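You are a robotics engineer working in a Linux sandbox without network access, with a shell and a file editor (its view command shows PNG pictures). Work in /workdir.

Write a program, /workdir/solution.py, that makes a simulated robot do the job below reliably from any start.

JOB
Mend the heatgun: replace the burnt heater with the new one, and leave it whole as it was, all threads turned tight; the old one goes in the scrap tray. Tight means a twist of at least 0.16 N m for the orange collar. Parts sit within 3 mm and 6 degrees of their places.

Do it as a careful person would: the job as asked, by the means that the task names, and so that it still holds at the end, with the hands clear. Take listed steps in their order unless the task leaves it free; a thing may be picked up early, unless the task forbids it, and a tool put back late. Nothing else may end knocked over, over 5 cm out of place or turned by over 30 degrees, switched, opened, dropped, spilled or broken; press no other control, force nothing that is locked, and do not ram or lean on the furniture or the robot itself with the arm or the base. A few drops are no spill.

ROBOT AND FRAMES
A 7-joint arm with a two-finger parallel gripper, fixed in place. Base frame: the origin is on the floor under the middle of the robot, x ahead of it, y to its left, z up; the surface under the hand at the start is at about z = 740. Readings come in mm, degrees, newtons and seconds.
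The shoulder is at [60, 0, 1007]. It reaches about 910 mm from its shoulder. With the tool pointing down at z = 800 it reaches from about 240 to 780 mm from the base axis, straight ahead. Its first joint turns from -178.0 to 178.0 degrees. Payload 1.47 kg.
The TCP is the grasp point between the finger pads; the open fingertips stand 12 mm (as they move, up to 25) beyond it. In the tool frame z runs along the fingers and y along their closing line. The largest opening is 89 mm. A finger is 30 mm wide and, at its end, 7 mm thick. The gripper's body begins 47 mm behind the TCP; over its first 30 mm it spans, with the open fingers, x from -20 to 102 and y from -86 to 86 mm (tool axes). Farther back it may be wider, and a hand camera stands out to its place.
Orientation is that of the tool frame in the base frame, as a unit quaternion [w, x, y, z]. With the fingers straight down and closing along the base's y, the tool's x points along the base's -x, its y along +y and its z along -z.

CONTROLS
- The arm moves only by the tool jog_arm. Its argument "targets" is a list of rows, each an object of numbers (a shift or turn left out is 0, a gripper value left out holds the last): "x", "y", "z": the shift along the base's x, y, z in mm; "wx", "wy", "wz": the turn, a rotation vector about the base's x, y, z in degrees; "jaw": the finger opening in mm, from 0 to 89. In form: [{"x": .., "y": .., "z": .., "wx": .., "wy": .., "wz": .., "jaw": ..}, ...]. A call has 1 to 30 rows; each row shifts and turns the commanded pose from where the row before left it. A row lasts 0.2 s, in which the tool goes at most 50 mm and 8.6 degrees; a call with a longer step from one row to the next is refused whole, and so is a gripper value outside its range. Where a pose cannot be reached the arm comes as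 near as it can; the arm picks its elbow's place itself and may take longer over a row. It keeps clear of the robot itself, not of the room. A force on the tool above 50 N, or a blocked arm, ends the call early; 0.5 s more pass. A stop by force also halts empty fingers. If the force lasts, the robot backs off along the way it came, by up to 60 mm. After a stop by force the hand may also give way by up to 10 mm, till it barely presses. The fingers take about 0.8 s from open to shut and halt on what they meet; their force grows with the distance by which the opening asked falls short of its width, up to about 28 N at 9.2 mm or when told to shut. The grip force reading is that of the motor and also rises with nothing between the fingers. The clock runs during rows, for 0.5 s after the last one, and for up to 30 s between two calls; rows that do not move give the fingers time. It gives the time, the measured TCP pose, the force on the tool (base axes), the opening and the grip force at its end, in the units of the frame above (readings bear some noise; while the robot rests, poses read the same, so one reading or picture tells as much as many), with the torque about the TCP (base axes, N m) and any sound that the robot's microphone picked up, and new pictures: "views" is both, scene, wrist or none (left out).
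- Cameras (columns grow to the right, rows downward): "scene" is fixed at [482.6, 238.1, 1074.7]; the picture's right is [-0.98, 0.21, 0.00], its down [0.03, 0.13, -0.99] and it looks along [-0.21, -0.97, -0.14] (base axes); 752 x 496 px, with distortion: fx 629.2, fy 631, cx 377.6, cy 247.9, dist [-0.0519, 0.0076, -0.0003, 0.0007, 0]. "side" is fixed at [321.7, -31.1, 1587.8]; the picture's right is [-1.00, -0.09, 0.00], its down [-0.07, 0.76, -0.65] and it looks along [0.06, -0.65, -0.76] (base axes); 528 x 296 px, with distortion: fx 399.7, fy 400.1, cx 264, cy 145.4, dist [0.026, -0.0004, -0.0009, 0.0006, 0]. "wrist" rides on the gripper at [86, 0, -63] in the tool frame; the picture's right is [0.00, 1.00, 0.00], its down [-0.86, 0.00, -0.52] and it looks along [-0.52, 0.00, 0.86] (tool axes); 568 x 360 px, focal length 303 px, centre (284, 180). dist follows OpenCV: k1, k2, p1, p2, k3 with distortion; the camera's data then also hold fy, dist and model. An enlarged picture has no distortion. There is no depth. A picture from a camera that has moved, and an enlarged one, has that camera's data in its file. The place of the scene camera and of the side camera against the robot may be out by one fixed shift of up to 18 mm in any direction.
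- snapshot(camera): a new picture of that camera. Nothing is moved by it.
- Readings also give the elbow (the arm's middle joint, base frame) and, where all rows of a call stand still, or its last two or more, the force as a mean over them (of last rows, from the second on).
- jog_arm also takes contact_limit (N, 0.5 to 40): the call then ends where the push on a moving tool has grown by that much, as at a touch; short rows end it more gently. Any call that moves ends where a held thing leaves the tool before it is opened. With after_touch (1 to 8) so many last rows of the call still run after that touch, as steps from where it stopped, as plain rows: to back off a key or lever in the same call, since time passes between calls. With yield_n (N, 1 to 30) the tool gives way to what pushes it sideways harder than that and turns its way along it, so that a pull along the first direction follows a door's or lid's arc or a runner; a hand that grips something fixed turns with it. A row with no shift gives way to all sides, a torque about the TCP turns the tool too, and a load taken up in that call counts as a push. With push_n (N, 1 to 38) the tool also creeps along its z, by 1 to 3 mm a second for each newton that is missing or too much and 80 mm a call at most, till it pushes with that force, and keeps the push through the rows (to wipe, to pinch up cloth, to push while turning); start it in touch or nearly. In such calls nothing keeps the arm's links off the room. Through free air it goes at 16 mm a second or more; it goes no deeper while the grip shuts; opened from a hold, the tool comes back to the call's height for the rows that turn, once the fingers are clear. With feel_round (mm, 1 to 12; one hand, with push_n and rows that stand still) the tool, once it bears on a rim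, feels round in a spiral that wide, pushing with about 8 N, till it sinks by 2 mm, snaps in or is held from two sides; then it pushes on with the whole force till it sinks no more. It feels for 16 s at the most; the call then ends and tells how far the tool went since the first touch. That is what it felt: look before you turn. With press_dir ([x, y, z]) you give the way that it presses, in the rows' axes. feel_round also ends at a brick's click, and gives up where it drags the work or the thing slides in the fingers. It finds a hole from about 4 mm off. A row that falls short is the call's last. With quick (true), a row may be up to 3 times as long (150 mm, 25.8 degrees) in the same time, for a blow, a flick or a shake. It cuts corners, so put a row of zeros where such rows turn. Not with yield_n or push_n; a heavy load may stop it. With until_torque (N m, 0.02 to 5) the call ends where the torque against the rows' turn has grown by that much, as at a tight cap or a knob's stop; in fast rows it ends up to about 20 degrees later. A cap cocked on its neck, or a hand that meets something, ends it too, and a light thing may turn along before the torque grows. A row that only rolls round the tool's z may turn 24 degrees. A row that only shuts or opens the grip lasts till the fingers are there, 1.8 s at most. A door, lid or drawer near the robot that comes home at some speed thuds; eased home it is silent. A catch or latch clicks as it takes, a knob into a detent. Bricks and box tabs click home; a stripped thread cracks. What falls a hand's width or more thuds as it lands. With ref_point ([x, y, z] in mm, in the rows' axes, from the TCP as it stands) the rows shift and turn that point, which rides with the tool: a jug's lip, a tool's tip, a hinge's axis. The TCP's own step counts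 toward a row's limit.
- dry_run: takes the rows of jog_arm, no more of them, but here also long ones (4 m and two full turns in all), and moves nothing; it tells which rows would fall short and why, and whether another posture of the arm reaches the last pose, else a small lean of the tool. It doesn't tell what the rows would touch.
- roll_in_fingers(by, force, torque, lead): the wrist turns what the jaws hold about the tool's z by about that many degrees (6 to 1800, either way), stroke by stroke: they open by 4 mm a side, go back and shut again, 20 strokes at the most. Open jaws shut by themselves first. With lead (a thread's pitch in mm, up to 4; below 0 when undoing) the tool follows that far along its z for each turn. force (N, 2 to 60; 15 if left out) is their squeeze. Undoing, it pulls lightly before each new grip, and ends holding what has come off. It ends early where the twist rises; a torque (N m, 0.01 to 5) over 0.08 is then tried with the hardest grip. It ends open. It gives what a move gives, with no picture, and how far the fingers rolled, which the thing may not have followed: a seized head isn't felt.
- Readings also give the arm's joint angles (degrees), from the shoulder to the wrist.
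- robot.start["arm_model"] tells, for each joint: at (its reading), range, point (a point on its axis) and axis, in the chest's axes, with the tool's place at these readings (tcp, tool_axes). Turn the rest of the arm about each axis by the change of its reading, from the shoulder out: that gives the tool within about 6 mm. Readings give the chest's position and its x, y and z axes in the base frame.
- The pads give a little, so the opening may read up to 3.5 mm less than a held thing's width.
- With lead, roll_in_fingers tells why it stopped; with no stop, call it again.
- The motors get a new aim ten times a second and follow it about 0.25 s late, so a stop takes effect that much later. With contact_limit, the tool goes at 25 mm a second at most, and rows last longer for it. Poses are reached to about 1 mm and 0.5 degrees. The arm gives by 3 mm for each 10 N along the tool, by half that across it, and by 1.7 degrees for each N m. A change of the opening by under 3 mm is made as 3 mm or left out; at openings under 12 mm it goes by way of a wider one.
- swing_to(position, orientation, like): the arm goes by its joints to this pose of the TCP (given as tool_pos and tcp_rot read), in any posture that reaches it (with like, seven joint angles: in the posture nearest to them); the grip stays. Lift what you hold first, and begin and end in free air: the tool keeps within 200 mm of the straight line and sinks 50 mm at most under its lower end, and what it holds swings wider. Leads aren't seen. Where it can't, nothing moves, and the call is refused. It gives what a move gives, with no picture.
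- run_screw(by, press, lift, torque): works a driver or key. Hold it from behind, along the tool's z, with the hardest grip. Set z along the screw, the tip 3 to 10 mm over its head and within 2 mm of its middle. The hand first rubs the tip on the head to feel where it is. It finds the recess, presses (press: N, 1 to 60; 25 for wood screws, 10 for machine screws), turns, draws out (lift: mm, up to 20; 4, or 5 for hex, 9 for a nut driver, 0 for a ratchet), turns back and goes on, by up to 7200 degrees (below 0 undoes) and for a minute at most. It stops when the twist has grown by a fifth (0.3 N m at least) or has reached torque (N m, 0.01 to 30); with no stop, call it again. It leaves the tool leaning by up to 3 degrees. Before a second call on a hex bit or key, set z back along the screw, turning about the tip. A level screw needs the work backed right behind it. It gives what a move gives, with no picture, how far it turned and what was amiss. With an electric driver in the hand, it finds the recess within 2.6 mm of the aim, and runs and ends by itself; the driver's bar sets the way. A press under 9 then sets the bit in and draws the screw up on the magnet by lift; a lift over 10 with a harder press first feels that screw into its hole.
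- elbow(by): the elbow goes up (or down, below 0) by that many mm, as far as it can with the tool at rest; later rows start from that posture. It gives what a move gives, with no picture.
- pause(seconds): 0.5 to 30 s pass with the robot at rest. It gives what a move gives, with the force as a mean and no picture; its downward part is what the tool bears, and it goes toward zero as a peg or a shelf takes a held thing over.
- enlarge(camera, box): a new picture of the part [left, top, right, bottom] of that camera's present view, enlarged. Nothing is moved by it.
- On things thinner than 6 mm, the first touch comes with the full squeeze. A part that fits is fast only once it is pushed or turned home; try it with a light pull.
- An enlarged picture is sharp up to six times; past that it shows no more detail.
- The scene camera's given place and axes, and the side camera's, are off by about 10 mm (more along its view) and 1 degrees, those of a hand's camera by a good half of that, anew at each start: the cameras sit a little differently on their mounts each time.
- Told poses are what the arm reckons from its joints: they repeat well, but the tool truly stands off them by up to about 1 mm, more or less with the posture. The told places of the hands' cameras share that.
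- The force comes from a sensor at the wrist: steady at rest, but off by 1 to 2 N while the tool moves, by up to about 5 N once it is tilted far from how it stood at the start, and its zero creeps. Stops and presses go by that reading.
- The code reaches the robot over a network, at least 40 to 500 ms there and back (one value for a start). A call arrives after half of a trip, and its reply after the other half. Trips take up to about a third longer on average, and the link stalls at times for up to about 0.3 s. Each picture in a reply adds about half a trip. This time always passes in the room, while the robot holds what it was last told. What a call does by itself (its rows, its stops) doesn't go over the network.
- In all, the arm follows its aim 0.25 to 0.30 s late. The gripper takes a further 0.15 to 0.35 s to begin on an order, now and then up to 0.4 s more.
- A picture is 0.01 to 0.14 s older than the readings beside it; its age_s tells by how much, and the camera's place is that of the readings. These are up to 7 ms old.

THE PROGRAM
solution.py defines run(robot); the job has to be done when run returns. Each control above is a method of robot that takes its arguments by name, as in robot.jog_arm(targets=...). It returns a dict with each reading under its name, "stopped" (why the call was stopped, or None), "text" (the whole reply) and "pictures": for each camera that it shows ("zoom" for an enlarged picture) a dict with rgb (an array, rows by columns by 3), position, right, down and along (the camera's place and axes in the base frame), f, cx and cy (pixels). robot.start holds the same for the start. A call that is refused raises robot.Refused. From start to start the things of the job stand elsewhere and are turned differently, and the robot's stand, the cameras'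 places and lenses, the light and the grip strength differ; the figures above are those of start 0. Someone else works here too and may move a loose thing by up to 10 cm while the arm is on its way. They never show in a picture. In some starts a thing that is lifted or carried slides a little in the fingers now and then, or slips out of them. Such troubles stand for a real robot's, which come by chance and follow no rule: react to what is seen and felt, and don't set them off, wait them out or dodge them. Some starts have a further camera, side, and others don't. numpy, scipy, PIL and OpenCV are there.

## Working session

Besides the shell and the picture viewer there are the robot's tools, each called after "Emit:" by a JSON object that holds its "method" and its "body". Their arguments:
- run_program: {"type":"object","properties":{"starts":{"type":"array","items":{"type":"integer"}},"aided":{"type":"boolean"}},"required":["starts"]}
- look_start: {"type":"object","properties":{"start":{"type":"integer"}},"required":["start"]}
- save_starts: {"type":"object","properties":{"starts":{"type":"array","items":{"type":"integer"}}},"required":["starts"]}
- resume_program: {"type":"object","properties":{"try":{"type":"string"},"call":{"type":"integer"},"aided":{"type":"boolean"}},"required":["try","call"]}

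Start 0 reads:
time_s: 0.0
tool_pos: [231.9, -419.4, 1144.3]
tcp_rot: [0.0, 0.0, 1.0, 0.0]
wrist_force: [0.0, -0.1, -0.2]
ft_torque: [0.01, -0.01, 0.0]
grip_width: 88.9
finger_force: 0.0
joint angles: [-66.5, -2.9, -1.2, 91.0, -0.1, 91.9, 112.3]
elbow: [74.0, -35.1, 1301.9]
chest position: [0.1, 0.2, 1007.0]
chest axes: [[1.0, 0.0, 0.0], [0.0, 1.0, 0.0], [0.0, 0.0, 1.0]]
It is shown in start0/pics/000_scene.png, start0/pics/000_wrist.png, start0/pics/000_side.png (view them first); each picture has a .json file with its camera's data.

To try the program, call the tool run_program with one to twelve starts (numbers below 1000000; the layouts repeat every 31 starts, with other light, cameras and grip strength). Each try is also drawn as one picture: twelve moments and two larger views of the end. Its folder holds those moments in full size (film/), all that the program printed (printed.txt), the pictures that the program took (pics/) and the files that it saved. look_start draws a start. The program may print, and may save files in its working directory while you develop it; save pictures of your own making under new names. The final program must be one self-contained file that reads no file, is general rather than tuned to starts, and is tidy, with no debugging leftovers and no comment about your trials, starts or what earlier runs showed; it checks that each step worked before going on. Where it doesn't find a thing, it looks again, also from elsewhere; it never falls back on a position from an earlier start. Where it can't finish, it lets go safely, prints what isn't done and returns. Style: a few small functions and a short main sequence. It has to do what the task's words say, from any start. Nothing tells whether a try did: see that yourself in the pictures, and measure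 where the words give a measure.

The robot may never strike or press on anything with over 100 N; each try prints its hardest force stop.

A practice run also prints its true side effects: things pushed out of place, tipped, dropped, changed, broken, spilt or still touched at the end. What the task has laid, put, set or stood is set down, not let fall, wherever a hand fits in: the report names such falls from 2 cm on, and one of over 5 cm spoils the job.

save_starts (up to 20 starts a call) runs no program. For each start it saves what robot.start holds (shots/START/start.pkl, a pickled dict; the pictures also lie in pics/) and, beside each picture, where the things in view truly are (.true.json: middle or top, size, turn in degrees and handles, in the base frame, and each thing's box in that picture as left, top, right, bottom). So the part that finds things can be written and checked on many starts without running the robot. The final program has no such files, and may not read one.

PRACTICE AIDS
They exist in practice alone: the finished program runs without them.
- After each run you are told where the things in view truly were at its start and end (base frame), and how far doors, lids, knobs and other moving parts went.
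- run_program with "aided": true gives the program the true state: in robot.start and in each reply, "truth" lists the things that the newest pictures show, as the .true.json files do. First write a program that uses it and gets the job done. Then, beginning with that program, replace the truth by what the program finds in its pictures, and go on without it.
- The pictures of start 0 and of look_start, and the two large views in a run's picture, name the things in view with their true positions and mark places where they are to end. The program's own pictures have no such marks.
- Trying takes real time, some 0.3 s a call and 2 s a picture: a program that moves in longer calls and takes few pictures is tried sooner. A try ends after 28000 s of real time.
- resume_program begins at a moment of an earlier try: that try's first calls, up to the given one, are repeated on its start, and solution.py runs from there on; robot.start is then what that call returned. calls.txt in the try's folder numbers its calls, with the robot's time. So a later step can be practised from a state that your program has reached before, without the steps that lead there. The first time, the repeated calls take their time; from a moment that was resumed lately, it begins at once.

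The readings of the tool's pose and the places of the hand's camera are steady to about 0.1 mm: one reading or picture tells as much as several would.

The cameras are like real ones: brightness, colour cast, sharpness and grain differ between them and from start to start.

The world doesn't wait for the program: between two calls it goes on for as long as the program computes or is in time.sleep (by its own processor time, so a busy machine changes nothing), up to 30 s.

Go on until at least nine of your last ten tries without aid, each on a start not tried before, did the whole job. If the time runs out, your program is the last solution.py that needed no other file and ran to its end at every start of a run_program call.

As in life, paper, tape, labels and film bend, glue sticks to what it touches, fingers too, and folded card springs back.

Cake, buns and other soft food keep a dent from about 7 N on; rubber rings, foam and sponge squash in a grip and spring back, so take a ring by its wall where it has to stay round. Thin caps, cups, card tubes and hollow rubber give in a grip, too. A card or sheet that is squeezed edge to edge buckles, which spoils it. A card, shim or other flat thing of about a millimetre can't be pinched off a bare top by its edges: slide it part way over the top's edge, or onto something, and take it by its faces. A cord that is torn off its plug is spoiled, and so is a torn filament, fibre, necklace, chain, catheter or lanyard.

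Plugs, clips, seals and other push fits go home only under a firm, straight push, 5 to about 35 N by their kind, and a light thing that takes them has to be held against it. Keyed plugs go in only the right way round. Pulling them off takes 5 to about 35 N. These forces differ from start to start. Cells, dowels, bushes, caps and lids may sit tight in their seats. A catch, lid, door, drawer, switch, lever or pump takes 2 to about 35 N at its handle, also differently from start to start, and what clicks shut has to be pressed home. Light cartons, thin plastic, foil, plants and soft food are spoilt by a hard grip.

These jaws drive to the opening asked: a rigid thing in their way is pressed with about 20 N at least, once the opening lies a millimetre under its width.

```bash
cd /workdir; ls -laR . | head -50; for f in start0/pics/*.json; do echo $f; cat $f; echo; done; nproc; free -g; python3 -V
```

```text
.:
total 16
drwxr-xr-x  4 agent agent 4096 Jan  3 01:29 .
drwxr-xr-x 22 root  root  4096 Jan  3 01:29 ..
drwxr-xr-x  2 agent agent 4096 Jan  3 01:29 pics
drwxr-xr-x  3 agent agent 4096 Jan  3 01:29 start0

./pics:
total 8
drwxr-xr-x 2 agent agent 4096 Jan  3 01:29 .
drwxr-xr-x 4 agent agent 4096 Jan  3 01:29 ..

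./start0:
total 12
drwxr-xr-x 3 agent agent 4096 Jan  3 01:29 .
drwxr-xr-x 4 agent agent 4096 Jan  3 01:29 ..
drwxr-xr-x 2 agent agent 4096 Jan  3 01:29 pics

./start0/pics:
total 860
drwxr-xr-x 2 agent agent   4096 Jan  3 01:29 .
drwxr-xr-x 3 agent agent   4096 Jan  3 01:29 ..
-rw-r--r-- 1 agent agent    273 Jan  1  1970 000_scene.json
-rw-r--r-- 1 agent agent 400412 Jan  1  1970 000_scene.png
-rw-r--r-- 1 agent agent    274 Jan  1  1970 000_side.json
-rw-r--r-- 1 agent agent 216432 Jan  1  1970 000_side.png
-rw-r--r-- 1 agent agent    193 Jan  1  1970 000_wrist.json
-rw-r--r-- 1 agent agent 239377 Jan  1  1970 000_wrist.png
start0/pics/000_scene.json
{"position": [482.6, 238.1, 1074.7], "right": [-0.9766, 0.215, 0.0], "down": [0.0297, 0.1348, -0.9904], "along": [-0.2129, -0.9673, -0.138], "f": 629.2, "cx": 377.6, "cy": 247.9, "fy": 631.0, "dist": [-0.0519, 0.0076, -0.0003, 0.0007, 0], "model": "radial", "age_s": 0.029}
start0/pics/000_side.json
{"position": [321.7, -31.1, 1587.8], "right": [-0.9963, -0.0861, 0.0], "down": [-0.0653, 0.7565, -0.6507], "along": [0.056, -0.6483, -0.7593], "f": 399.7, "cx": 264.0, "cy": 145.4, "fy": 400.1, "dist": [0.026, -0.0004, -0.0009, 0.0006, 0], "model": "radial", "age_s": 0.047}
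start0/pics/000_wrist.json
{"position": [145.4, -418.8, 1207.6], "right": [-0.0013, 1.0, -0.0007], "down": [0.8554, 0.0015, 0.518], "along": [0.518, 0.0002, -0.8554], "f": 302.7, "cx": 284.0, "cy": 180.0, "age_s": 0.024}
2
               total        used        free      shared  buff/cache   available
Mem:               3           0           3           0           0           3
Swap:              0           0           0
Python 3.13.15
```

View /workdir/start0/pics/000_scene.png

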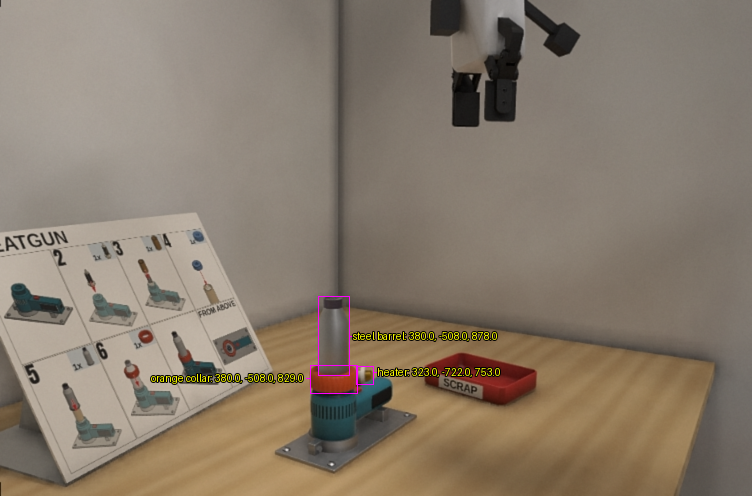

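View /workdir/start0/pics/000_wrist.png

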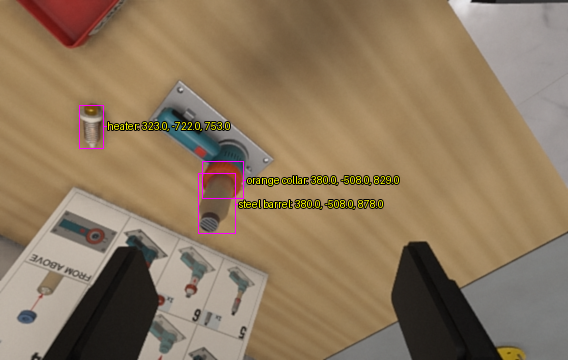

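View /workdir/start0/pics/000_side.png

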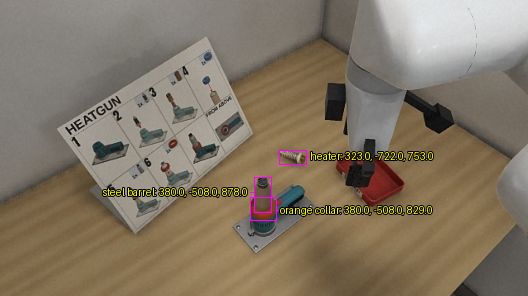

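Emit:
{"method": "save_starts", "body": {"starts": [0,1,2,3,4,5,6,7,8,9,10,11,12,13,14,15,16,17,18,19]}}

```text
shots/0: start.pkl, pics/000_scene.true.json, pics/000_wrist.true.json, pics/000_side.true.json
shots/1: start.pkl, pics/000_scene.true.json, pics/000_wrist.true.json, pics/000_side.true.json
shots/2: start.pkl, pics/000_scene.true.json, pics/000_wrist.true.json, pics/000_side.true.json
shots/3: start.pkl, pics/000_scene.true.json, pics/000_wrist.true.json, pics/000_side.true.json
shots/4: start.pkl, pics/000_scene.true.json, pics/000_wrist.true.json, pics/000_side.true.json
shots/5: start.pkl, pics/000_scene.true.json, pics/000_wrist.true.json, pics/000_side.true.json
shots/6: start.pkl, pics/000_scene.true.json, pics/000_wrist.true.json, pics/000_side.true.json
shots/7: start.pkl, pics/000_scene.true.json, pics/000_wrist.true.json, pics/000_side.true.json
shots/8: start.pkl, pics/000_scene.true.json, pics/000_wrist.true.json, pics/000_side.true.json
shots/9: start.pkl, pics/000_scene.true.json, pics/000_wrist.true.json, pics/000_side.true.json
shots/10: start.pkl, pics/000_scene.true.json, pics/000_wrist.true.json, pics/000_side.true.json
shots/11: start.pkl, pics/000_scene.true.json, pics/000_wrist.true.json, pics/000_side.true.json
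shots/12: start.pkl, pics/000_scene.true.json, pics/000_wrist.true.json, pics/000_side.true.json
shots/13: start.pkl, pics/000_scene.true.json, pics/000_wrist.true.json, pics/000_side.true.json
shots/14: start.pkl, pics/000_scene.true.json, pics/000_wrist.true.json, pics/000_side.true.json
shots/15: start.pkl, pics/000_scene.true.json, pics/000_wrist.true.json, pics/000_side.true.json
shots/16: start.pkl, pics/000_scene.true.json, pics/000_wrist.true.json, pics/000_side.true.json
shots/17: start.pkl, pics/000_scene.true.json, pics/000_wrist.true.json, pics/000_side.true.json
shots/18: start.pkl, pics/000_scene.true.json, pics/000_wrist.true.json, pics/000_side.true.json
shots/19: start.pkl, pics/000_scene.true.json, pics/000_wrist.true.json, pics/000_side.true.json
```

```bash
cd /workdir; ls -R shots | head -40; cat shots/0/*.true.json shots/0/pics/*.true.json; python3 -c "
import pickle
s=pickle.load(open('shots/0/start.pkl','rb'))
for k,v in s.items():
    if k!='pictures': print(k,':',v)
for k,v in s['pictures'].items(): print(k,{a:(b if a!='rgb' else b.shape) for a,b in v.items()})
"; pip list 2>/dev/null
```

```text
shots:
0
1
10
11
12
13
14
15
16
17
18
19
2
3
4
5
6
7
8
9

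shots/0:
pics
start.pkl

shots/0/pics:
000_scene.json
000_scene.png
000_scene.true.json
000_side.json
000_side.png
000_side.true.json
000_wrist.json
000_wrist.png
000_wrist.true.json

shots/1:
pics
start.pkl
{"time_s": 0.0, "things": [{"name": "steel barrel", "centre": [380.0, -508.0, 878.0], "size": [44.0, 44.0, 100.0], "yaw": -135.0, "tilt": 0, "foot_top_z": [828.0, 928.0], "box": [318, 296, 349, 375]}, {"name": "heater", "centre": [323.0, -722.0, 753.0], "size": [31.0, 31.0, 75.0], "yaw": -21.0, "tilt": 96, "foot_top_z": [734.0, 772.0], "box": [356, 366, 373, 384]}, {"name": "orange collar", "centre": [380.0, -508.0, 829.0], "size": [58.0, 58.0, 19.0], "yaw": -135.0, "tilt": 0, "foot_top_z": [819.0, 838.0], "box": [310, 365, 357, 393]}]}{"time_s": 0.0, "things": [{"name": "steel barrel", "centre": [380.0, -508.0, 878.0], "size": [44.0, 44.0, 100.0], "yaw": -135.0, "tilt": 0, "foot_top_z": [828.0, 928.0], "box": [254, 177, 271, 212]}, {"name": "heater", "centre": [323.0, -722.0, 753.0], "size": [31.0, 31.0, 75.0], "yaw": -21.0, "tilt": 96, "foot_top_z": [734.0, 772.0], "box": [279, 150, 306, 164]}, {"name": "orange collar", "centre": [380.0, -508.0, 829.0], "size": [58.0, 58.0, 19.0], "yaw": -135.0, "tilt": 0, "foot_top_z": [819.0, 838.0], "box": [250, 197, 276, 220]}]}{"time_s": 0.0, "things": [{"name": "steel barrel", "centre": [380.0, -508.0, 878.0], "size": [44.0, 44.0, 100.0], "yaw": -135.0, "tilt": 0, "foot_top_z": [828.0, 928.0], "box": [198, 173, 235, 233]}, {"name": "heater", "centre": [323.0, -722.0, 753.0], "size": [31.0, 31.0, 75.0], "yaw": -21.0, "tilt": 96, "foot_top_z": [734.0, 772.0], "box": [79, 105, 103, 148]}, {"name": "orange collar", "centre": [380.0, -508.0, 829.0], "size": [58.0, 58.0, 19.0], "yaw": -135.0, "tilt": 0, "foot_top_z": [819.0, 838.0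], "box": [202, 161, 243, 198]}]}stopped : None
text : time_s: 0.0
tool_pos: [231.9, -419.4, 1144.3]
tcp_rot: [0.0, 0.0, 1.0, 0.0]
wrist_force: [0.0, -0.1, -0.2]
ft_torque: [0.01, -0.01, 0.0]
grip_width: 88.9
finger_force: 0.0
joint angles: [-66.5, -2.9, -1.2, 91.0, -0.1, 91.9, 112.3]
elbow: [74.0, -35.1, 1301.9]
chest position: [0.1, 0.2, 1007.0]
chest axes: [[1.0, 0.0, 0.0], [0.0, 1.0, 0.0], [0.0, 0.0, 1.0]]
time_s : 0.0
tool_pos : [231.9, -419.4, 1144.3]
tcp_rot : [0.0, 0.0, 1.0, 0.0]
wrist_force : [0.0, -0.1, -0.2]
ft_torque : [0.01, -0.01, 0.0]
grip_width : 88.9
finger_force : 0.0
joint angles : [-66.5, -2.9, -1.2, 91.0, -0.1, 91.9, 112.3]
elbow : [74.0, -35.1, 1301.9]
chest position : [0.1, 0.2, 1007.0]
chest axes : [[1.0, 0.0, 0.0], [0.0, 1.0, 0.0], [0.0, 0.0, 1.0]]
arm_model : {'at': [-66.45, -2.92, -1.22, 91.05, -0.05, 91.85, 112.28], 'range': [[-175.0, 175.0], [-116.0, 118.0], [-175.0, 175.0], [-3.0, 181.0], [-175.0, 175.0], [-95.0, 178.0], [-175.0, 175.0]], 'point': [[60.0, 0.0, 0.0], [60.0, 0.0, 0.0], [54.0, 13.7, 292.6], [73.9, -34.8, 295.3], [202.9, -349.1, 384.0], [202.9, -349.1, 384.0], [231.8, -419.5, 287.0]], 'axis': [[0.0, 0.0, 1.0], [0.9167, 0.3995, 0.0], [-0.0204, 0.0468, 0.9987], [0.925, 0.3799, 0.0011], [0.3797, -0.9245, 0.0327], [0.925, 0.3799, 0.0002], [0.0003, -0.0003, -1.0]], 'slides': [False, False, False, False, False, False, False], 'tcp': [231.9, -419.5, 137.2], 'tool_axes': [[-1.0, -0.0009, -0.0003], [-0.0009, 1.0, -0.0003], [0.0003, -0.0003, -1.0]]}
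scene {'position': array([ 482.6,  238.1, 1074.7]), 'right': array([-0.9766,  0.215 ,  0.    ]), 'down': array([ 0.0297,  0.1348, -0.9904]), 'along': array([-0.2129, -0.9673, -0.138 ]), 'f': 629.2, 'cx': 377.6, 'cy': 247.9, 'fy': 631.0, 'dist': array([-0.0519,  0.0076, -0.0003,  0.0007,  0.    ]), 'model': 'radial', 'age_s': 0.029, 'rgb': (496, 752, 3)}
wrist {'position': array([ 145.4, -418.8, 1207.6]), 'right': array([-1.3e-03,  1.0e+00, -7.0e-04]), 'down': array([0.8554, 0.0015, 0.518 ]), 'along': array([ 5.180e-01,  2.000e-04, -8.554e-01]), 'f': 302.7, 'cx': 284.0, 'cy': 180.0, 'age_s': 0.024, 'rgb': (360, 568, 3)}
side {'position': array([ 321.7,  -31.1, 1587.8]), 'right': array([-0.9963, -0.0861,  0.    ]), 'down': array([-0.0653,  0.7565, -0.6507]), 'along': array([ 0.056 , -0.6483, -0.7593]), 'f': 399.7, 'cx': 264.0, 'cy': 145.4, 'fy': 400.1, 'dist': array([ 0.026 , -0.0004, -0.0009,  0.0006,  0.    ]), 'model': 'radial', 'age_s': 0.047, 'rgb': (296, 528, 3)}cat: 'shots/0/*.true.json': No such file or directory
```

Emit:
{"method": "save_starts", "body": {"starts": [20,21,22,23,24,25,26,27,28,29,30]}}

```text
shots/20: start.pkl, pics/000_scene.true.json, pics/000_wrist.true.json, pics/000_side.true.json
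shots/21: start.pkl, pics/000_scene.true.json, pics/000_wrist.true.json, pics/000_side.true.json
shots/22: start.pkl, pics/000_scene.true.json, pics/000_wrist.true.json, pics/000_side.true.json
shots/23: start.pkl, pics/000_scene.true.json, pics/000_wrist.true.json, pics/000_side.true.json
shots/24: start.pkl, pics/000_scene.true.json, pics/000_wrist.true.json, pics/000_side.true.json
shots/25: start.pkl, pics/000_scene.true.json, pics/000_wrist.true.json, pics/000_side.true.json
shots/26: start.pkl, pics/000_scene.true.json, pics/000_wrist.true.json, pics/000_side.true.json
shots/27: start.pkl, pics/000_scene.true.json, pics/000_wrist.true.json, pics/000_side.true.json
shots/28: start.pkl, pics/000_scene.true.json, pics/000_wrist.true.json, pics/000_side.true.json
shots/29: start.pkl, pics/000_scene.true.json, pics/000_wrist.true.json, pics/000_side.true.json
shots/30: start.pkl, pics/000_scene.true.json, pics/000_wrist.true.json, pics/000_side.true.json
```

```bash
cd /workdir; cat > mont.py <<'E'
import sys,cv2,numpy as np
def mont(ims,cols,out,labels=None,size=None):
    if size is None:
        h=max(i.shape[0] for i in ims); w=max(i.shape[1] for i in ims)
    else: w,h=size
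    rows=(len(ims)+cols-1)//cols
    M=np.zeros((rows*h,cols*w,3),np.uint8)
    for k,i in enumerate(ims):
        if size is not None:
            s=min(w/i.shape[1],h/i.shape[0]); i=cv2.resize(i,(int(i.shape[1]*s),int(i.shape[0]*s)),interpolation=cv2.INTER_AREA if s<1 else cv2.INTER_CUBIC)
        i=i.copy()
        if labels: cv2.putText(i,str(labels[k]),(4,18),0,0.6,(0,255,255),2)
        M[k//cols*h:k//cols*h+i.shape[0],k%cols*w:k%cols*w+i.shape[1]]=i
    cv2.imwrite(out,M)
if __name__=='__main__':
    out,cols,w,h=sys.argv[1],int(sys.argv[2]),int(sys.argv[3]),int(sys.argv[4])
    fs=sys.argv[5:]
    mont([cv2.imread(f) for f in fs],cols,out,[f.replace('/pics','').replace('.png','')[-26:] for f in fs],(w,h))
E
mkdir -p v; python3 mont.py v/a.png 4 500 330 $(for i in $(seq 0 15); do echo shots/$i/pics/000_scene.png; done); python3 mont.py v/b.png 4 500 320 $(for i in $(seq 0 15); do echo shots/$i/pics/000_wrist.png; done)
python3 - <<'E'
import pickle,json,glob
for i in range(31):
    s=pickle.load(open(f'shots/{i}/start.pkl','rb'))
    th={}
    for f in glob.glob(f'shots/{i}/pics/*.true.json'):
        for t in json.load(open(f))['things']: th[t['name']]=t
    print(i,s['tool_pos'],s['tcp_rot'],list(s['pictures']),s['chest position'])
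    for n,t in th.items(): print('    ',n,t['centre'],t['size'],t['yaw'],t['tilt'],t['foot_top_z'], {k:v for k,v in t.items() if k not in('name','centre','size','yaw','tilt','foot_top_z','box')})
E
```

```text
0 [231.9, -419.4, 1144.3] [0.0, 0.0, 1.0, 0.0] ['scene', 'wrist', 'side'] [0.1, 0.2, 1007.0]
     steel barrel [380.0, -508.0, 878.0] [44.0, 44.0, 100.0] -135.0 0 [828.0, 928.0] {}
     heater [323.0, -722.0, 753.0] [31.0, 31.0, 75.0] -21.0 96 [734.0, 772.0] {}
     orange collar [380.0, -508.0, 829.0] [58.0, 58.0, 19.0] -135.0 0 [819.0, 838.0] {}
1 [334.8, -319.4, 1128.7] [-0.001, 0.0, 1.0, 0.001] ['scene', 'wrist', 'side'] [-0.2, 0.1, 1007.0]
     steel barrel [380.0, -578.0, 878.0] [44.0, 44.0, 100.0] -135.0 0 [828.0, 928.0] {}
     heater [260.0, -794.0, 753.0] [31.0, 31.0, 75.0] 26.0 96 [734.0, 772.0] {}
     orange collar [380.0, -578.0, 829.0] [58.0, 58.0, 19.0] -135.0 0 [819.0, 838.0] {}Traceback (most recent call last):
  File "<stdin>", line 8, in <module>
KeyError: 'centre'
```

```bash
cd /workdir; python3 - <<'E'
import pickle,json,glob
for i in range(31):
    s=pickle.load(open(f'shots/{i}/start.pkl','rb'))
    th={}
    for f in glob.glob(f'shots/{i}/pics/*.true.json'):
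        for t in json.load(open(f))['things']: th[t['name']]=t
    print(i,s['tool_pos'],s['tcp_rot'],list(s['pictures']),s['joint angles'])
    for n,t in th.items(): print('    ',[v for k,v in t.items() if k!='box'], [k for k in t if k not in('name','centre','size','yaw','tilt','foot_top_z','box')])
E
```

```text
0 [231.9, -419.4, 1144.3] [0.0, 0.0, 1.0, 0.0] ['scene', 'wrist', 'side'] [-66.5, -2.9, -1.2, 91.0, -0.1, 91.9, 112.3]
     ['steel barrel', [380.0, -508.0, 878.0], [44.0, 44.0, 100.0], -135.0, 0, [828.0, 928.0]] []
     ['heater', [323.0, -722.0, 753.0], [31.0, 31.0, 75.0], -21.0, 96, [734.0, 772.0]] []
     ['orange collar', [380.0, -508.0, 829.0], [58.0, 58.0, 19.0], -135.0, 0, [819.0, 838.0]] []
1 [334.8, -319.4, 1128.7] [-0.001, 0.0, 1.0, 0.001] ['scene', 'wrist', 'side'] [-22.0, -10.9, -23.8, 100.9, -4.4, 89.2, 134.6]
     ['steel barrel', [380.0, -578.0, 878.0], [44.0, 44.0, 100.0], -135.0, 0, [828.0, 928.0]] []
     ['heater', [260.0, -794.0, 753.0], [31.0, 31.0, 75.0], 26.0, 96, [734.0, 772.0]] []
     ['orange collar', [380.0, -578.0, 829.0], [58.0, 58.0, 19.0], -135.0, 0, [819.0, 838.0]] []
     ['gun scrap', [168.0, -625.0, 744.0], [144.0, 104.0], -144.0] ['top']
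2 [-120.8, 405.8, 1126.1] [0.0, 0.0, 1.0, -0.001] ['scene', 'wrist', 'side'] [113.3, -5.5, 0.7, 96.9, 0.1, 88.7, -66.0]
     ['steel barrel', [40.0, 628.0, 878.0], [44.0, 44.0, 100.0], 0.0, 0, [828.0, 928.0]] []
     ['heater', [254.0, 727.0, 753.0], [31.0, 31.0, 75.0], -79.0, 96, [734.0, 772.0]] []
     ['orange collar', [40.0, 628.0, 829.0], [58.0, 58.0, 19.0], 0.0, 0, [819.0, 838.0]] []
     ['gun scrap', [218.0, 506.0, 744.0], [144.0, 104.0], -35.0] ['top']
3 [315.0, 356.7, 1069.5] [0.001, 0.0, 1.0, 0.0] ['scene', 'wrist', 'side'] [53.9, -7.9, 0.5, 108.8, 0.0, 79.1, -125.5]
     ['steel barrel', [508.0, 451.0, 878.0], [44.0, 44.0, 100.0], -45.0, 0, [828.0, 928.0]] []
     ['heater', [819.0, 288.0, 753.0], [31.0, 31.0, 75.0], 75.0, 96, [734.0, 772.0]] []
     ['orange collar', [508.0, 451.0, 829.0], [58.0, 58.0, 19.0], -45.0, 0, [819.0, 838.0]] []
     ['gun scrap', [613.0, 227.0, 744.0], [144.0, 104.0], -82.0] ['top']
4 [378.1, 76.7, 1151.4] [0.001, 0.0, 1.0, 0.002] ['scene', 'wrist', 'side'] [83.9, -43.5, -40.4, 109.9, -27.3, 104.0, -135.1]
     ['steel barrel', [678.0, -140.0, 878.0], [44.0, 44.0, 100.0], -90.0, 0, [828.0, 928.0]] []
     ['heater', [769.0, -403.0, 753.0], [31.0, 31.0, 75.0], 46.0, 96, [734.0, 772.0]] []
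     ['orange collar', [678.0, -140.0, 829.0], [58.0, 58.0, 19.0], -90.0, 0, [819.0, 838.0]] []
     ['gun scrap', [553.0, -369.0, 744.0], [144.0, 104.0], -104.0] ['top']
5 [-84.4, 488.1, 1130.9] [0.0, 0.001, 1.0, 0.0] ['scene', 'wrist', 'side'] [104.7, 8.0, 2.0, 80.2, -0.3, 91.7, -73.2]
     ['steel barrel', [90.0, 628.0, 878.0], [44.0, 44.0, 100.0], 0.0, 0, [828.0, 928.0]] []
     ['heater', [431.0, 753.0, 753.0], [31.0, 31.0, 75.0], -154.0, 96, [734.0, 772.0]] []
     ['orange collar', [90.0, 628.0, 829.0], [58.0, 58.0, 19.0], 0.0, 0, [819.0, 838.0]] []
     ['gun scrap', [412.0, 619.0, 744.0], [144.0, 104.0], -5.0] ['top']
6 [-162.8, 332.7, 1100.0] [0.0, 0.0, 1.0, 0.0] ['scene', 'wrist', 'side'] [123.4, -14.9, 0.3, 110.5, 0.1, 84.3, -56.2]
     ['steel barrel', [90.0, 628.0, 878.0], [44.0, 44.0, 100.0], 0.0, 0, [828.0, 928.0]] []
     ['heater', [330.0, 649.0, 753.0], [31.0, 31.0, 75.0], -129.0, 96, [734.0, 772.0]] []
     ['orange collar', [90.0, 628.0, 829.0], [58.0, 58.0, 19.0], 0.0, 0, [819.0, 838.0]] []
     ['gun scrap', [259.0, 471.0, 744.0], [144.0, 104.0], 29.0] ['top']
7 [391.3, 7.4, 1143.8] [0.001, 0.0, 1.0, 0.0] ['scene', 'wrist', 'side'] [83.8, -51.1, -43.5, 109.7, -34.5, 108.6, -139.4]
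     ['steel barrel', [508.0, 451.0, 878.0], [44.0, 44.0, 100.0], -45.0, 0, [828.0, 928.0]] []
     ['heater', [704.0, 417.0, 753.0], [31.0, 31.0, 75.0], 173.0, 96, [734.0, 772.0]] []
     ['orange collar', [508.0, 451.0, 829.0], [58.0, 58.0, 19.0], -45.0, 0, [819.0, 838.0]] []
     ['gun scrap', [648.0, 228.0, 744.0], [144.0, 104.0], -23.0] ['top']
8 [-40.2, -388.5, 1059.0] [0.0, 0.0, 1.0, 0.0] ['scene', 'wrist', 'side'] [-103.4, -15.1, -0.9, 117.5, -0.3, 77.7, 75.8]
     ['steel barrel', [310.0, -578.0, 878.0], [44.0, 44.0, 100.0], -135.0, 0, [828.0, 928.0]] []
     ['heater', [353.0, -531.0, 756.0], [31.0, 31.0, 75.0], -5.0, 89, [740.0, 772.0]] []
     ['orange collar', [310.0, -578.0, 829.0], [58.0, 58.0, 19.0], -135.0, 0, [819.0, 838.0]] []
     ['gun scrap', [420.0, -647.0, 744.0], [144.0, 104.0], -139.0] ['top']
9 [322.5, 159.3, 1096.5] [0.0, 0.0, 1.0, 0.0] ['scene', 'wrist', 'side'] [55.4, -34.8, -16.6, 125.3, -9.4, 88.4, -138.1]
     ['steel barrel', [190.0, 628.0, 878.0], [44.0, 44.0, 100.0], 0.0, 0, [828.0, 928.0]] []
     ['heater', [308.0, 711.0, 753.0], [31.0, 31.0, 75.0], -6.0, 96, [734.0, 772.0]] []
     ['orange collar', [190.0, 628.0, 829.0], [58.0, 58.0, 19.0], 0.0, 0, [819.0, 838.0]] []
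     ['gun scrap', [423.0, 551.0, 744.0], [144.0, 104.0], 29.0] ['top']
10 [162.8, 364.9, 1119.6] [0.0, 0.001, 1.0, 0.0] ['scene', 'wrist', 'side'] [73.5, -18.3, 0.6, 110.4, 0.2, 87.8, -105.9]
     ['steel barrel', [190.0, 628.0, 878.0], [44.0, 44.0, 100.0], 0.0, 0, [828.0, 928.0]] []
     ['heater', [377.0, 728.0, 753.0], [31.0, 31.0, 75.0], -95.0, 96, [734.0, 772.0]] []
     ['orange collar', [190.0, 628.0, 829.0], [58.0, 58.0, 19.0], 0.0, 0, [819.0, 838.0]] []
     ['gun scrap', [458.0, 544.0, 744.0], [144.0, 104.0], 138.0] ['top']
11 [381.7, 88.5, 1081.5] [0.0, 0.0, 1.0, 0.0] ['scene', 'wrist', 'side'] [67.5, -37.9, -36.3, 123.5, -21.4, 88.7, -142.1]
     ['steel barrel', [508.0, 451.0, 878.0], [44.0, 44.0, 100.0], -45.0, 0, [828.0, 928.0]] []
     ['heater', [687.0, 415.0, 753.0], [31.0, 31.0, 75.0], -105.0, 96, [734.0, 772.0]] []
     ['orange collar', [508.0, 451.0, 829.0], [58.0, 58.0, 19.0], -45.0, 0, [819.0, 838.0]] []
     ['gun scrap', [629.0, 233.0, 744.0], [144.0, 104.0], 73.0] ['top']
     ['scrap tray', [629.0, 233.0, 755.0], [150.0, 110.0, 30.0], 73.0, 0, [740.0, 770.0]] []
12 [102.9, 443.9, 1062.7] [0.0, 0.001, 1.0, 0.0] ['scene', 'wrist', 'side'] [83.8, -6.5, 0.7, 108.4, 0.0, 78.2, -95.4]
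     ['steel barrel', [90.0, 628.0, 878.0], [44.0, 44.0, 100.0], 0.0, 0, [828.0, 928.0]] []
     ['heater', [382.0, 739.0, 753.0], [31.0, 31.0, 75.0], 158.0, 96, [734.0, 772.0]] []
     ['orange collar', [90.0, 628.0, 829.0], [58.0, 58.0, 19.0], 0.0, 0, [819.0, 838.0]] []
     ['gun scrap', [337.0, 556.0, 744.0], [144.0, 104.0], -19.0] ['top']
     ['scrap tray', [337.0, 556.0, 755.0], [150.0, 110.0, 30.0], -19.0, 0, [740.0, 770.0]] []
13 [263.6, 365.9, 1114.2] [0.0, 0.0, 1.0, 0.0] ['scene', 'wrist', 'side'] [60.2, -10.9, 0.6, 104.4, 0.1, 86.5, -119.2]
     ['steel barrel', [140.0, 628.0, 878.0], [44.0, 44.0, 100.0], 0.0, 0, [828.0, 928.0]] []
     ['heater', [255.0, 559.0, 753.0], [31.0, 31.0, 75.0], -175.0, 96, [734.0, 772.0]] []
     ['orange collar', [140.0, 628.0, 829.0], [58.0, 58.0, 19.0], 0.0, 0, [819.0, 838.0]] []
     ['gun scrap', [450.0, 597.0, 744.0], [144.0, 104.0], -36.0] ['top']
14 [186.7, 410.1, 1153.3] [0.0, 0.0, 1.0, 0.0] ['scene', 'wrist', 'side'] [71.6, -7.2, 1.2, 94.1, 0.2, 93.1, -107.3]
     ['steel barrel', [40.0, 678.0, 878.0], [44.0, 44.0, 100.0], 0.0, 0, [828.0, 928.0]] []
     ['heater', [137.0, 817.0, 753.0], [31.0, 31.0, 75.0], 43.0, 96, [734.0, 772.0]] []
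     ['orange collar', [40.0, 678.0, 829.0], [58.0, 58.0, 19.0], 0.0, 0, [819.0, 838.0]] []
     ['gun scrap', [362.0, 619.0, 744.0], [144.0, 104.0], -29.0] ['top']
15 [393.1, 162.8, 1121.3] [0.0, 0.0, 1.0, 0.0] ['scene', 'wrist', 'side'] [71.4, -25.3, -34.1, 111.0, -13.9, 90.4, -140.1]
     ['steel barrel', [508.0, 451.0, 878.0], [44.0, 44.0, 100.0], -45.0, 0, [828.0, 928.0]] []
     ['heater', [642.0, 439.0, 753.0], [31.0, 31.0, 75.0], 80.0, 96, [734.0, 772.0]] []
     ['orange collar', [508.0, 451.0, 829.0], [58.0, 58.0, 19.0], -45.0, 0, [819.0, 838.0]] []
     ['gun scrap', [778.0, 368.0, 744.0], [144.0, 104.0], -45.0] ['top']
16 [106.3, 455.6, 1058.9] [0.0, 0.0, 1.0, 0.001] ['scene', 'wrist', 'side'] [83.6, -4.3, 0.6, 106.6, 0.0, 77.6, -95.8]
     ['steel barrel', [140.0, 628.0, 878.0], [44.0, 44.0, 100.0], 0.0, 0, [828.0, 928.0]] []
     ['heater', [376.0, 702.0, 753.0], [31.0, 31.0, 75.0], 10.0, 96, [734.0, 772.0]] []
     ['orange collar', [140.0, 628.0, 829.0], [58.0, 58.0, 19.0], 0.0, 0, [819.0, 838.0]] []
     ['gun scrap', [340.0, 509.0, 744.0], [144.0, 104.0], 7.0] ['top']
     ['scrap tray', [340.0, 509.0, 755.0], [150.0, 110.0, 30.0], 7.0, 0, [740.0, 770.0]] []
17 [28.8, -449.6, 1089.1] [0.0, -0.001, 1.0, 0.0] ['scene', 'wrist', 'side'] [-93.7, -5.4, -0.3, 102.8, -0.1, 82.5, 86.0]
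     ['steel barrel', [380.0, -508.0, 878.0], [44.0, 44.0, 100.0], -135.0, 0, [828.0, 928.0]] []
     ['heater', [326.0, -745.0, 753.0], [31.0, 31.0, 75.0], 95.0, 96, [734.0, 772.0]] []
     ['orange collar', [380.0, -508.0, 829.0], [58.0, 58.0, 19.0], -135.0, 0, [819.0, 838.0]] []
     ['gun scrap', [134.0, -638.0, 744.0], [144.0, 104.0], -160.0] ['top']
     ['scrap tray', [134.0, -638.0, 755.0], [150.0, 110.0, 30.0], -160.0, 0, [740.0, 770.0]] []
18 [458.3, -164.8, 1052.0] [0.0, 0.001, 1.0, 0.0] ['scene', 'wrist', 'side'] [-50.6, -10.6, 25.6, 113.1, 4.7, 76.5, 153.6]
     ['steel barrel', [628.0, -190.0, 878.0], [44.0, 44.0, 100.0], -90.0, 0, [828.0, 928.0]] []
     ['heater', [522.0, -238.0, 753.0], [31.0, 31.0, 75.0], -25.0, 96, [734.0, 772.0]] []
     ['orange collar', [628.0, -190.0, 829.0], [58.0, 58.0, 19.0], -90.0, 0, [819.0, 838.0]] []
     ['gun scrap', [500.0, -465.0, 744.0], [144.0, 104.0], -75.0] ['top']
     ['scrap tray', [500.0, -465.0, 755.0], [150.0, 110.0, 30.0], -75.0, 0, [740.0, 770.0]] []
19 [216.3, 344.1, 1111.9] [0.0, 0.001, 1.0, 0.001] ['scene', 'wrist', 'side'] [65.3, -18.8, 0.2, 112.2, 0.1, 86.6, -114.4]
     ['steel barrel', [90.0, 628.0, 878.0], [44.0, 44.0, 100.0], 0.0, 0, [828.0, 928.0]] []
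     ['heater', [363.0, 596.0, 753.0], [31.0, 31.0, 75.0], -36.0, 96, [734.0, 772.0]] []
     ['orange collar', [90.0, 628.0, 829.0], [58.0, 58.0, 19.0], 0.0, 0, [819.0, 838.0]] []
     ['gun scrap', [181.0, 756.0, 744.0], [144.0, 104.0], -25.0] ['top']
20 [251.5, -298.3, 1140.5] [0.0, 0.0, 1.0, 0.0] ['scene', 'wrist', 'side'] [-57.3, -22.0, 0.1, 110.1, 0.0, 91.9, 122.7]
     ['steel barrel', [628.0, -190.0, 878.0], [44.0, 44.0, 100.0], -90.0, 0, [828.0, 928.0]] []
     ['heater', [689.0, -343.0, 753.0], [31.0, 31.0, 75.0], 58.0, 96, [734.0, 772.0]] []
     ['orange collar', [628.0, -190.0, 829.0], [58.0, 58.0, 19.0], -90.0, 0, [819.0, 838.0]] []
     ['gun scrap', [516.0, -454.0, 744.0], [144.0, 104.0], -60.0] ['top']
21 [253.2, 286.0, 1054.0] [0.0, 0.0, 1.0, 0.0] ['scene', 'wrist', 'side'] [55.8, -26.1, 0.1, 127.6, 0.0, 78.5, -124.1]
     ['steel barrel', [508.0, 451.0, 878.0], [44.0, 44.0, 100.0], -45.0, 0, [828.0, 928.0]] []
     ['heater', [789.0, 201.0, 753.0], [31.0, 31.0, 75.0], 84.0, 96, [734.0, 772.0]] []
     ['orange collar', [508.0, 451.0, 829.0], [58.0, 58.0, 19.0], -45.0, 0, [819.0, 838.0]] []
     ['gun scrap', [615.0, 180.0, 744.0], [144.0, 104.0], -33.0] ['top']
22 [191.9, 444.3, 1157.5] [0.0, 0.001, 1.0, 0.0] ['scene', 'wrist', 'side'] [73.4, -0.1, 0.1, 85.6, 0.0, 94.5, -106.5]
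     ['blue spacer', [140.0, 628.0, 890.0], [31.0, 31.0, 11.0], 0.0, 0, [884.0, 895.0]] []
     ['steel barrel', [140.0, 628.0, 878.0], [44.0, 44.0, 100.0], 0.0, 0, [828.0, 928.0]] []
     ['heater', [43.0, 537.0, 753.0], [31.0, 31.0, 75.0], -86.0, 96, [734.0, 772.0]] []
     ['orange collar', [140.0, 628.0, 829.0], [58.0, 58.0, 19.0], 0.0, 0, [819.0, 838.0]] []
     ['gun scrap', [476.0, 601.0, 744.0], [144.0, 104.0], 93.0] ['top']
23 [-229.5, 317.4, 1158.8] [0.0, 0.0, 1.0, 0.0] ['scene', 'wrist', 'side'] [49.6, 36.8, 116.0, 90.4, -33.9, 104.9, -18.8]
     ['steel barrel', [40.0, 628.0, 878.0], [44.0, 44.0, 100.0], 0.0, 0, [828.0, 928.0]] []
     ['heater', [48.0, 739.0, 753.0], [31.0, 31.0, 75.0], 107.0, 96, [734.0, 772.0]] []
     ['orange collar', [40.0, 628.0, 829.0], [58.0, 58.0, 19.0], 0.0, 0, [819.0, 838.0]] []
     ['gun scrap', [214.0, 484.0, 744.0], [144.0, 104.0], 37.0] ['top']
24 [269.9, 426.4, 1128.2] [0.001, 0.0, 1.0, 0.001] ['scene', 'wrist', 'side'] [62.6, 0.6, 1.3, 89.7, -0.1, 89.5, -116.2]
     ['steel barrel', [190.0, 628.0, 878.0], [44.0, 44.0, 100.0], 0.0, 0, [828.0, 928.0]] []
     ['heater', [410.0, 648.0, 753.0], [31.0, 31.0, 75.0], 57.0, 96, [729.0, 777.0]] []
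     ['orange collar', [190.0, 628.0, 829.0], [58.0, 58.0, 19.0], 0.0, 0, [819.0, 838.0]] []
     ['gun scrap', [514.0, 664.0, 744.0], [144.0, 104.0], -70.0] ['top']
25 [-77.3, 456.2, 1101.0] [0.0, 0.0, 1.0, 0.0] ['scene', 'wrist', 'side'] [106.5, 0.0, 0.3, 94.9, 0.0, 85.1, -73.3]
     ['steel barrel', [190.0, 628.0, 878.0], [44.0, 44.0, 100.0], 0.0, 0, [828.0, 928.0]] []
     ['heater', [303.0, 504.0, 753.0], [31.0, 31.0, 75.0], 139.0, 96, [734.0, 772.0]] []
     ['orange collar', [190.0, 628.0, 829.0], [58.0, 58.0, 19.0], 0.0, 0, [819.0, 838.0]] []
     ['gun scrap', [499.0, 697.0, 744.0], [144.0, 104.0], 27.0] ['top']
26 [-17.7, 477.5, 1135.9] [0.0, 0.0, 1.0, 0.0] ['scene', 'wrist', 'side'] [98.7, 2.9, 0.6, 85.7, -0.1, 91.4, -80.7]
     ['steel barrel', [90.0, 628.0, 878.0], [44.0, 44.0, 100.0], 0.0, 0, [828.0, 928.0]] []
     ['heater', [285.0, 695.0, 753.0], [31.0, 31.0, 75.0], 20.0, 96, [734.0, 772.0]] []
     ['orange collar', [90.0, 628.0, 829.0], [58.0, 58.0, 19.0], 0.0, 0, [819.0, 838.0]] []
     ['gun scrap', [337.0, 525.0, 744.0], [144.0, 104.0], -1.0] ['top']
27 [247.0, -444.3, 1132.9] [0.0, -0.001, 1.0, -0.001] ['scene', 'wrist', 'side'] [-63.5, 2.3, -3.8, 87.0, 0.1, 90.7, 112.7]
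     ['steel barrel', [628.0, -190.0, 878.0], [44.0, 44.0, 100.0], -90.0, 0, [828.0, 928.0]] []
     ['heater', [560.0, -75.0, 753.0], [31.0, 31.0, 75.0], -66.0, 96, [734.0, 772.0]] []
     ['orange collar', [628.0, -190.0, 829.0], [58.0, 58.0, 19.0], -90.0, 0, [819.0, 838.0]] []
     ['gun scrap', [780.0, -305.0, 744.0], [144.0, 104.0], 70.0] ['top']
28 [27.7, 495.1, 1084.8] [0.0, 0.0, 1.0, 0.0] ['scene', 'wrist', 'side'] [93.5, 3.6, 0.3, 93.3, 0.0, 83.1, -86.2]
     ['steel barrel', [140.0, 628.0, 878.0], [44.0, 44.0, 100.0], 0.0, 0, [828.0, 928.0]] []
     ['heater', [69.0, 689.0, 753.0], [31.0, 31.0, 75.0], 64.0, 96, [734.0, 772.0]] []
     ['orange collar', [140.0, 628.0, 829.0], [58.0, 58.0, 19.0], 0.0, 0, [819.0, 838.0]] []
     ['gun scrap', [370.0, 627.0, 744.0], [144.0, 104.0], 1.0] ['top']
29 [388.8, 250.8, 1065.1] [0.0, 0.0, 1.0, 0.0] ['scene', 'wrist', 'side'] [40.9, -12.7, -3.2, 114.2, -0.7, 78.5, -142.0]
     ['steel barrel', [140.0, 628.0, 878.0], [44.0, 44.0, 100.0], 0.0, 0, [828.0, 928.0]] []
     ['heater', [408.0, 675.0, 753.0], [31.0, 31.0, 75.0], -97.0, 96, [734.0, 772.0]] []
     ['orange collar', [140.0, 628.0, 829.0], [58.0, 58.0, 19.0], 0.0, 0, [819.0, 838.0]] []
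     ['gun scrap', [427.0, 512.0, 744.0], [144.0, 104.0], 8.0] ['top']
     ['scrap tray', [427.0, 512.0, 755.0], [150.0, 110.0, 30.0], 8.0, 0, [740.0, 770.0]] []
30 [190.9, 373.8, 1086.7] [0.001, 0.0, 1.0, 0.0] ['scene', 'wrist', 'side'] [70.4, -16.0, 0.3, 113.8, 0.0, 82.1, -109.4]
     ['steel barrel', [-10.0, 628.0, 878.0], [44.0, 44.0, 100.0], 0.0, 0, [828.0, 928.0]] []
     ['heater', [117.0, 774.0, 753.0], [31.0, 31.0, 75.0], -173.0, 96, [734.0, 772.0]] []
     ['orange collar', [-10.0, 628.0, 829.0], [58.0, 58.0, 19.0], 0.0, 0, [819.0, 838.0]] []
     ['gun scrap', [272.0, 656.0, 744.0], [144.0, 104.0], 3.0] ['top']
     ['scrap tray', [272.0, 656.0, 755.0], [150.0, 110.0, 30.0], 3.0, 0, [740.0, 770.0]] []
```

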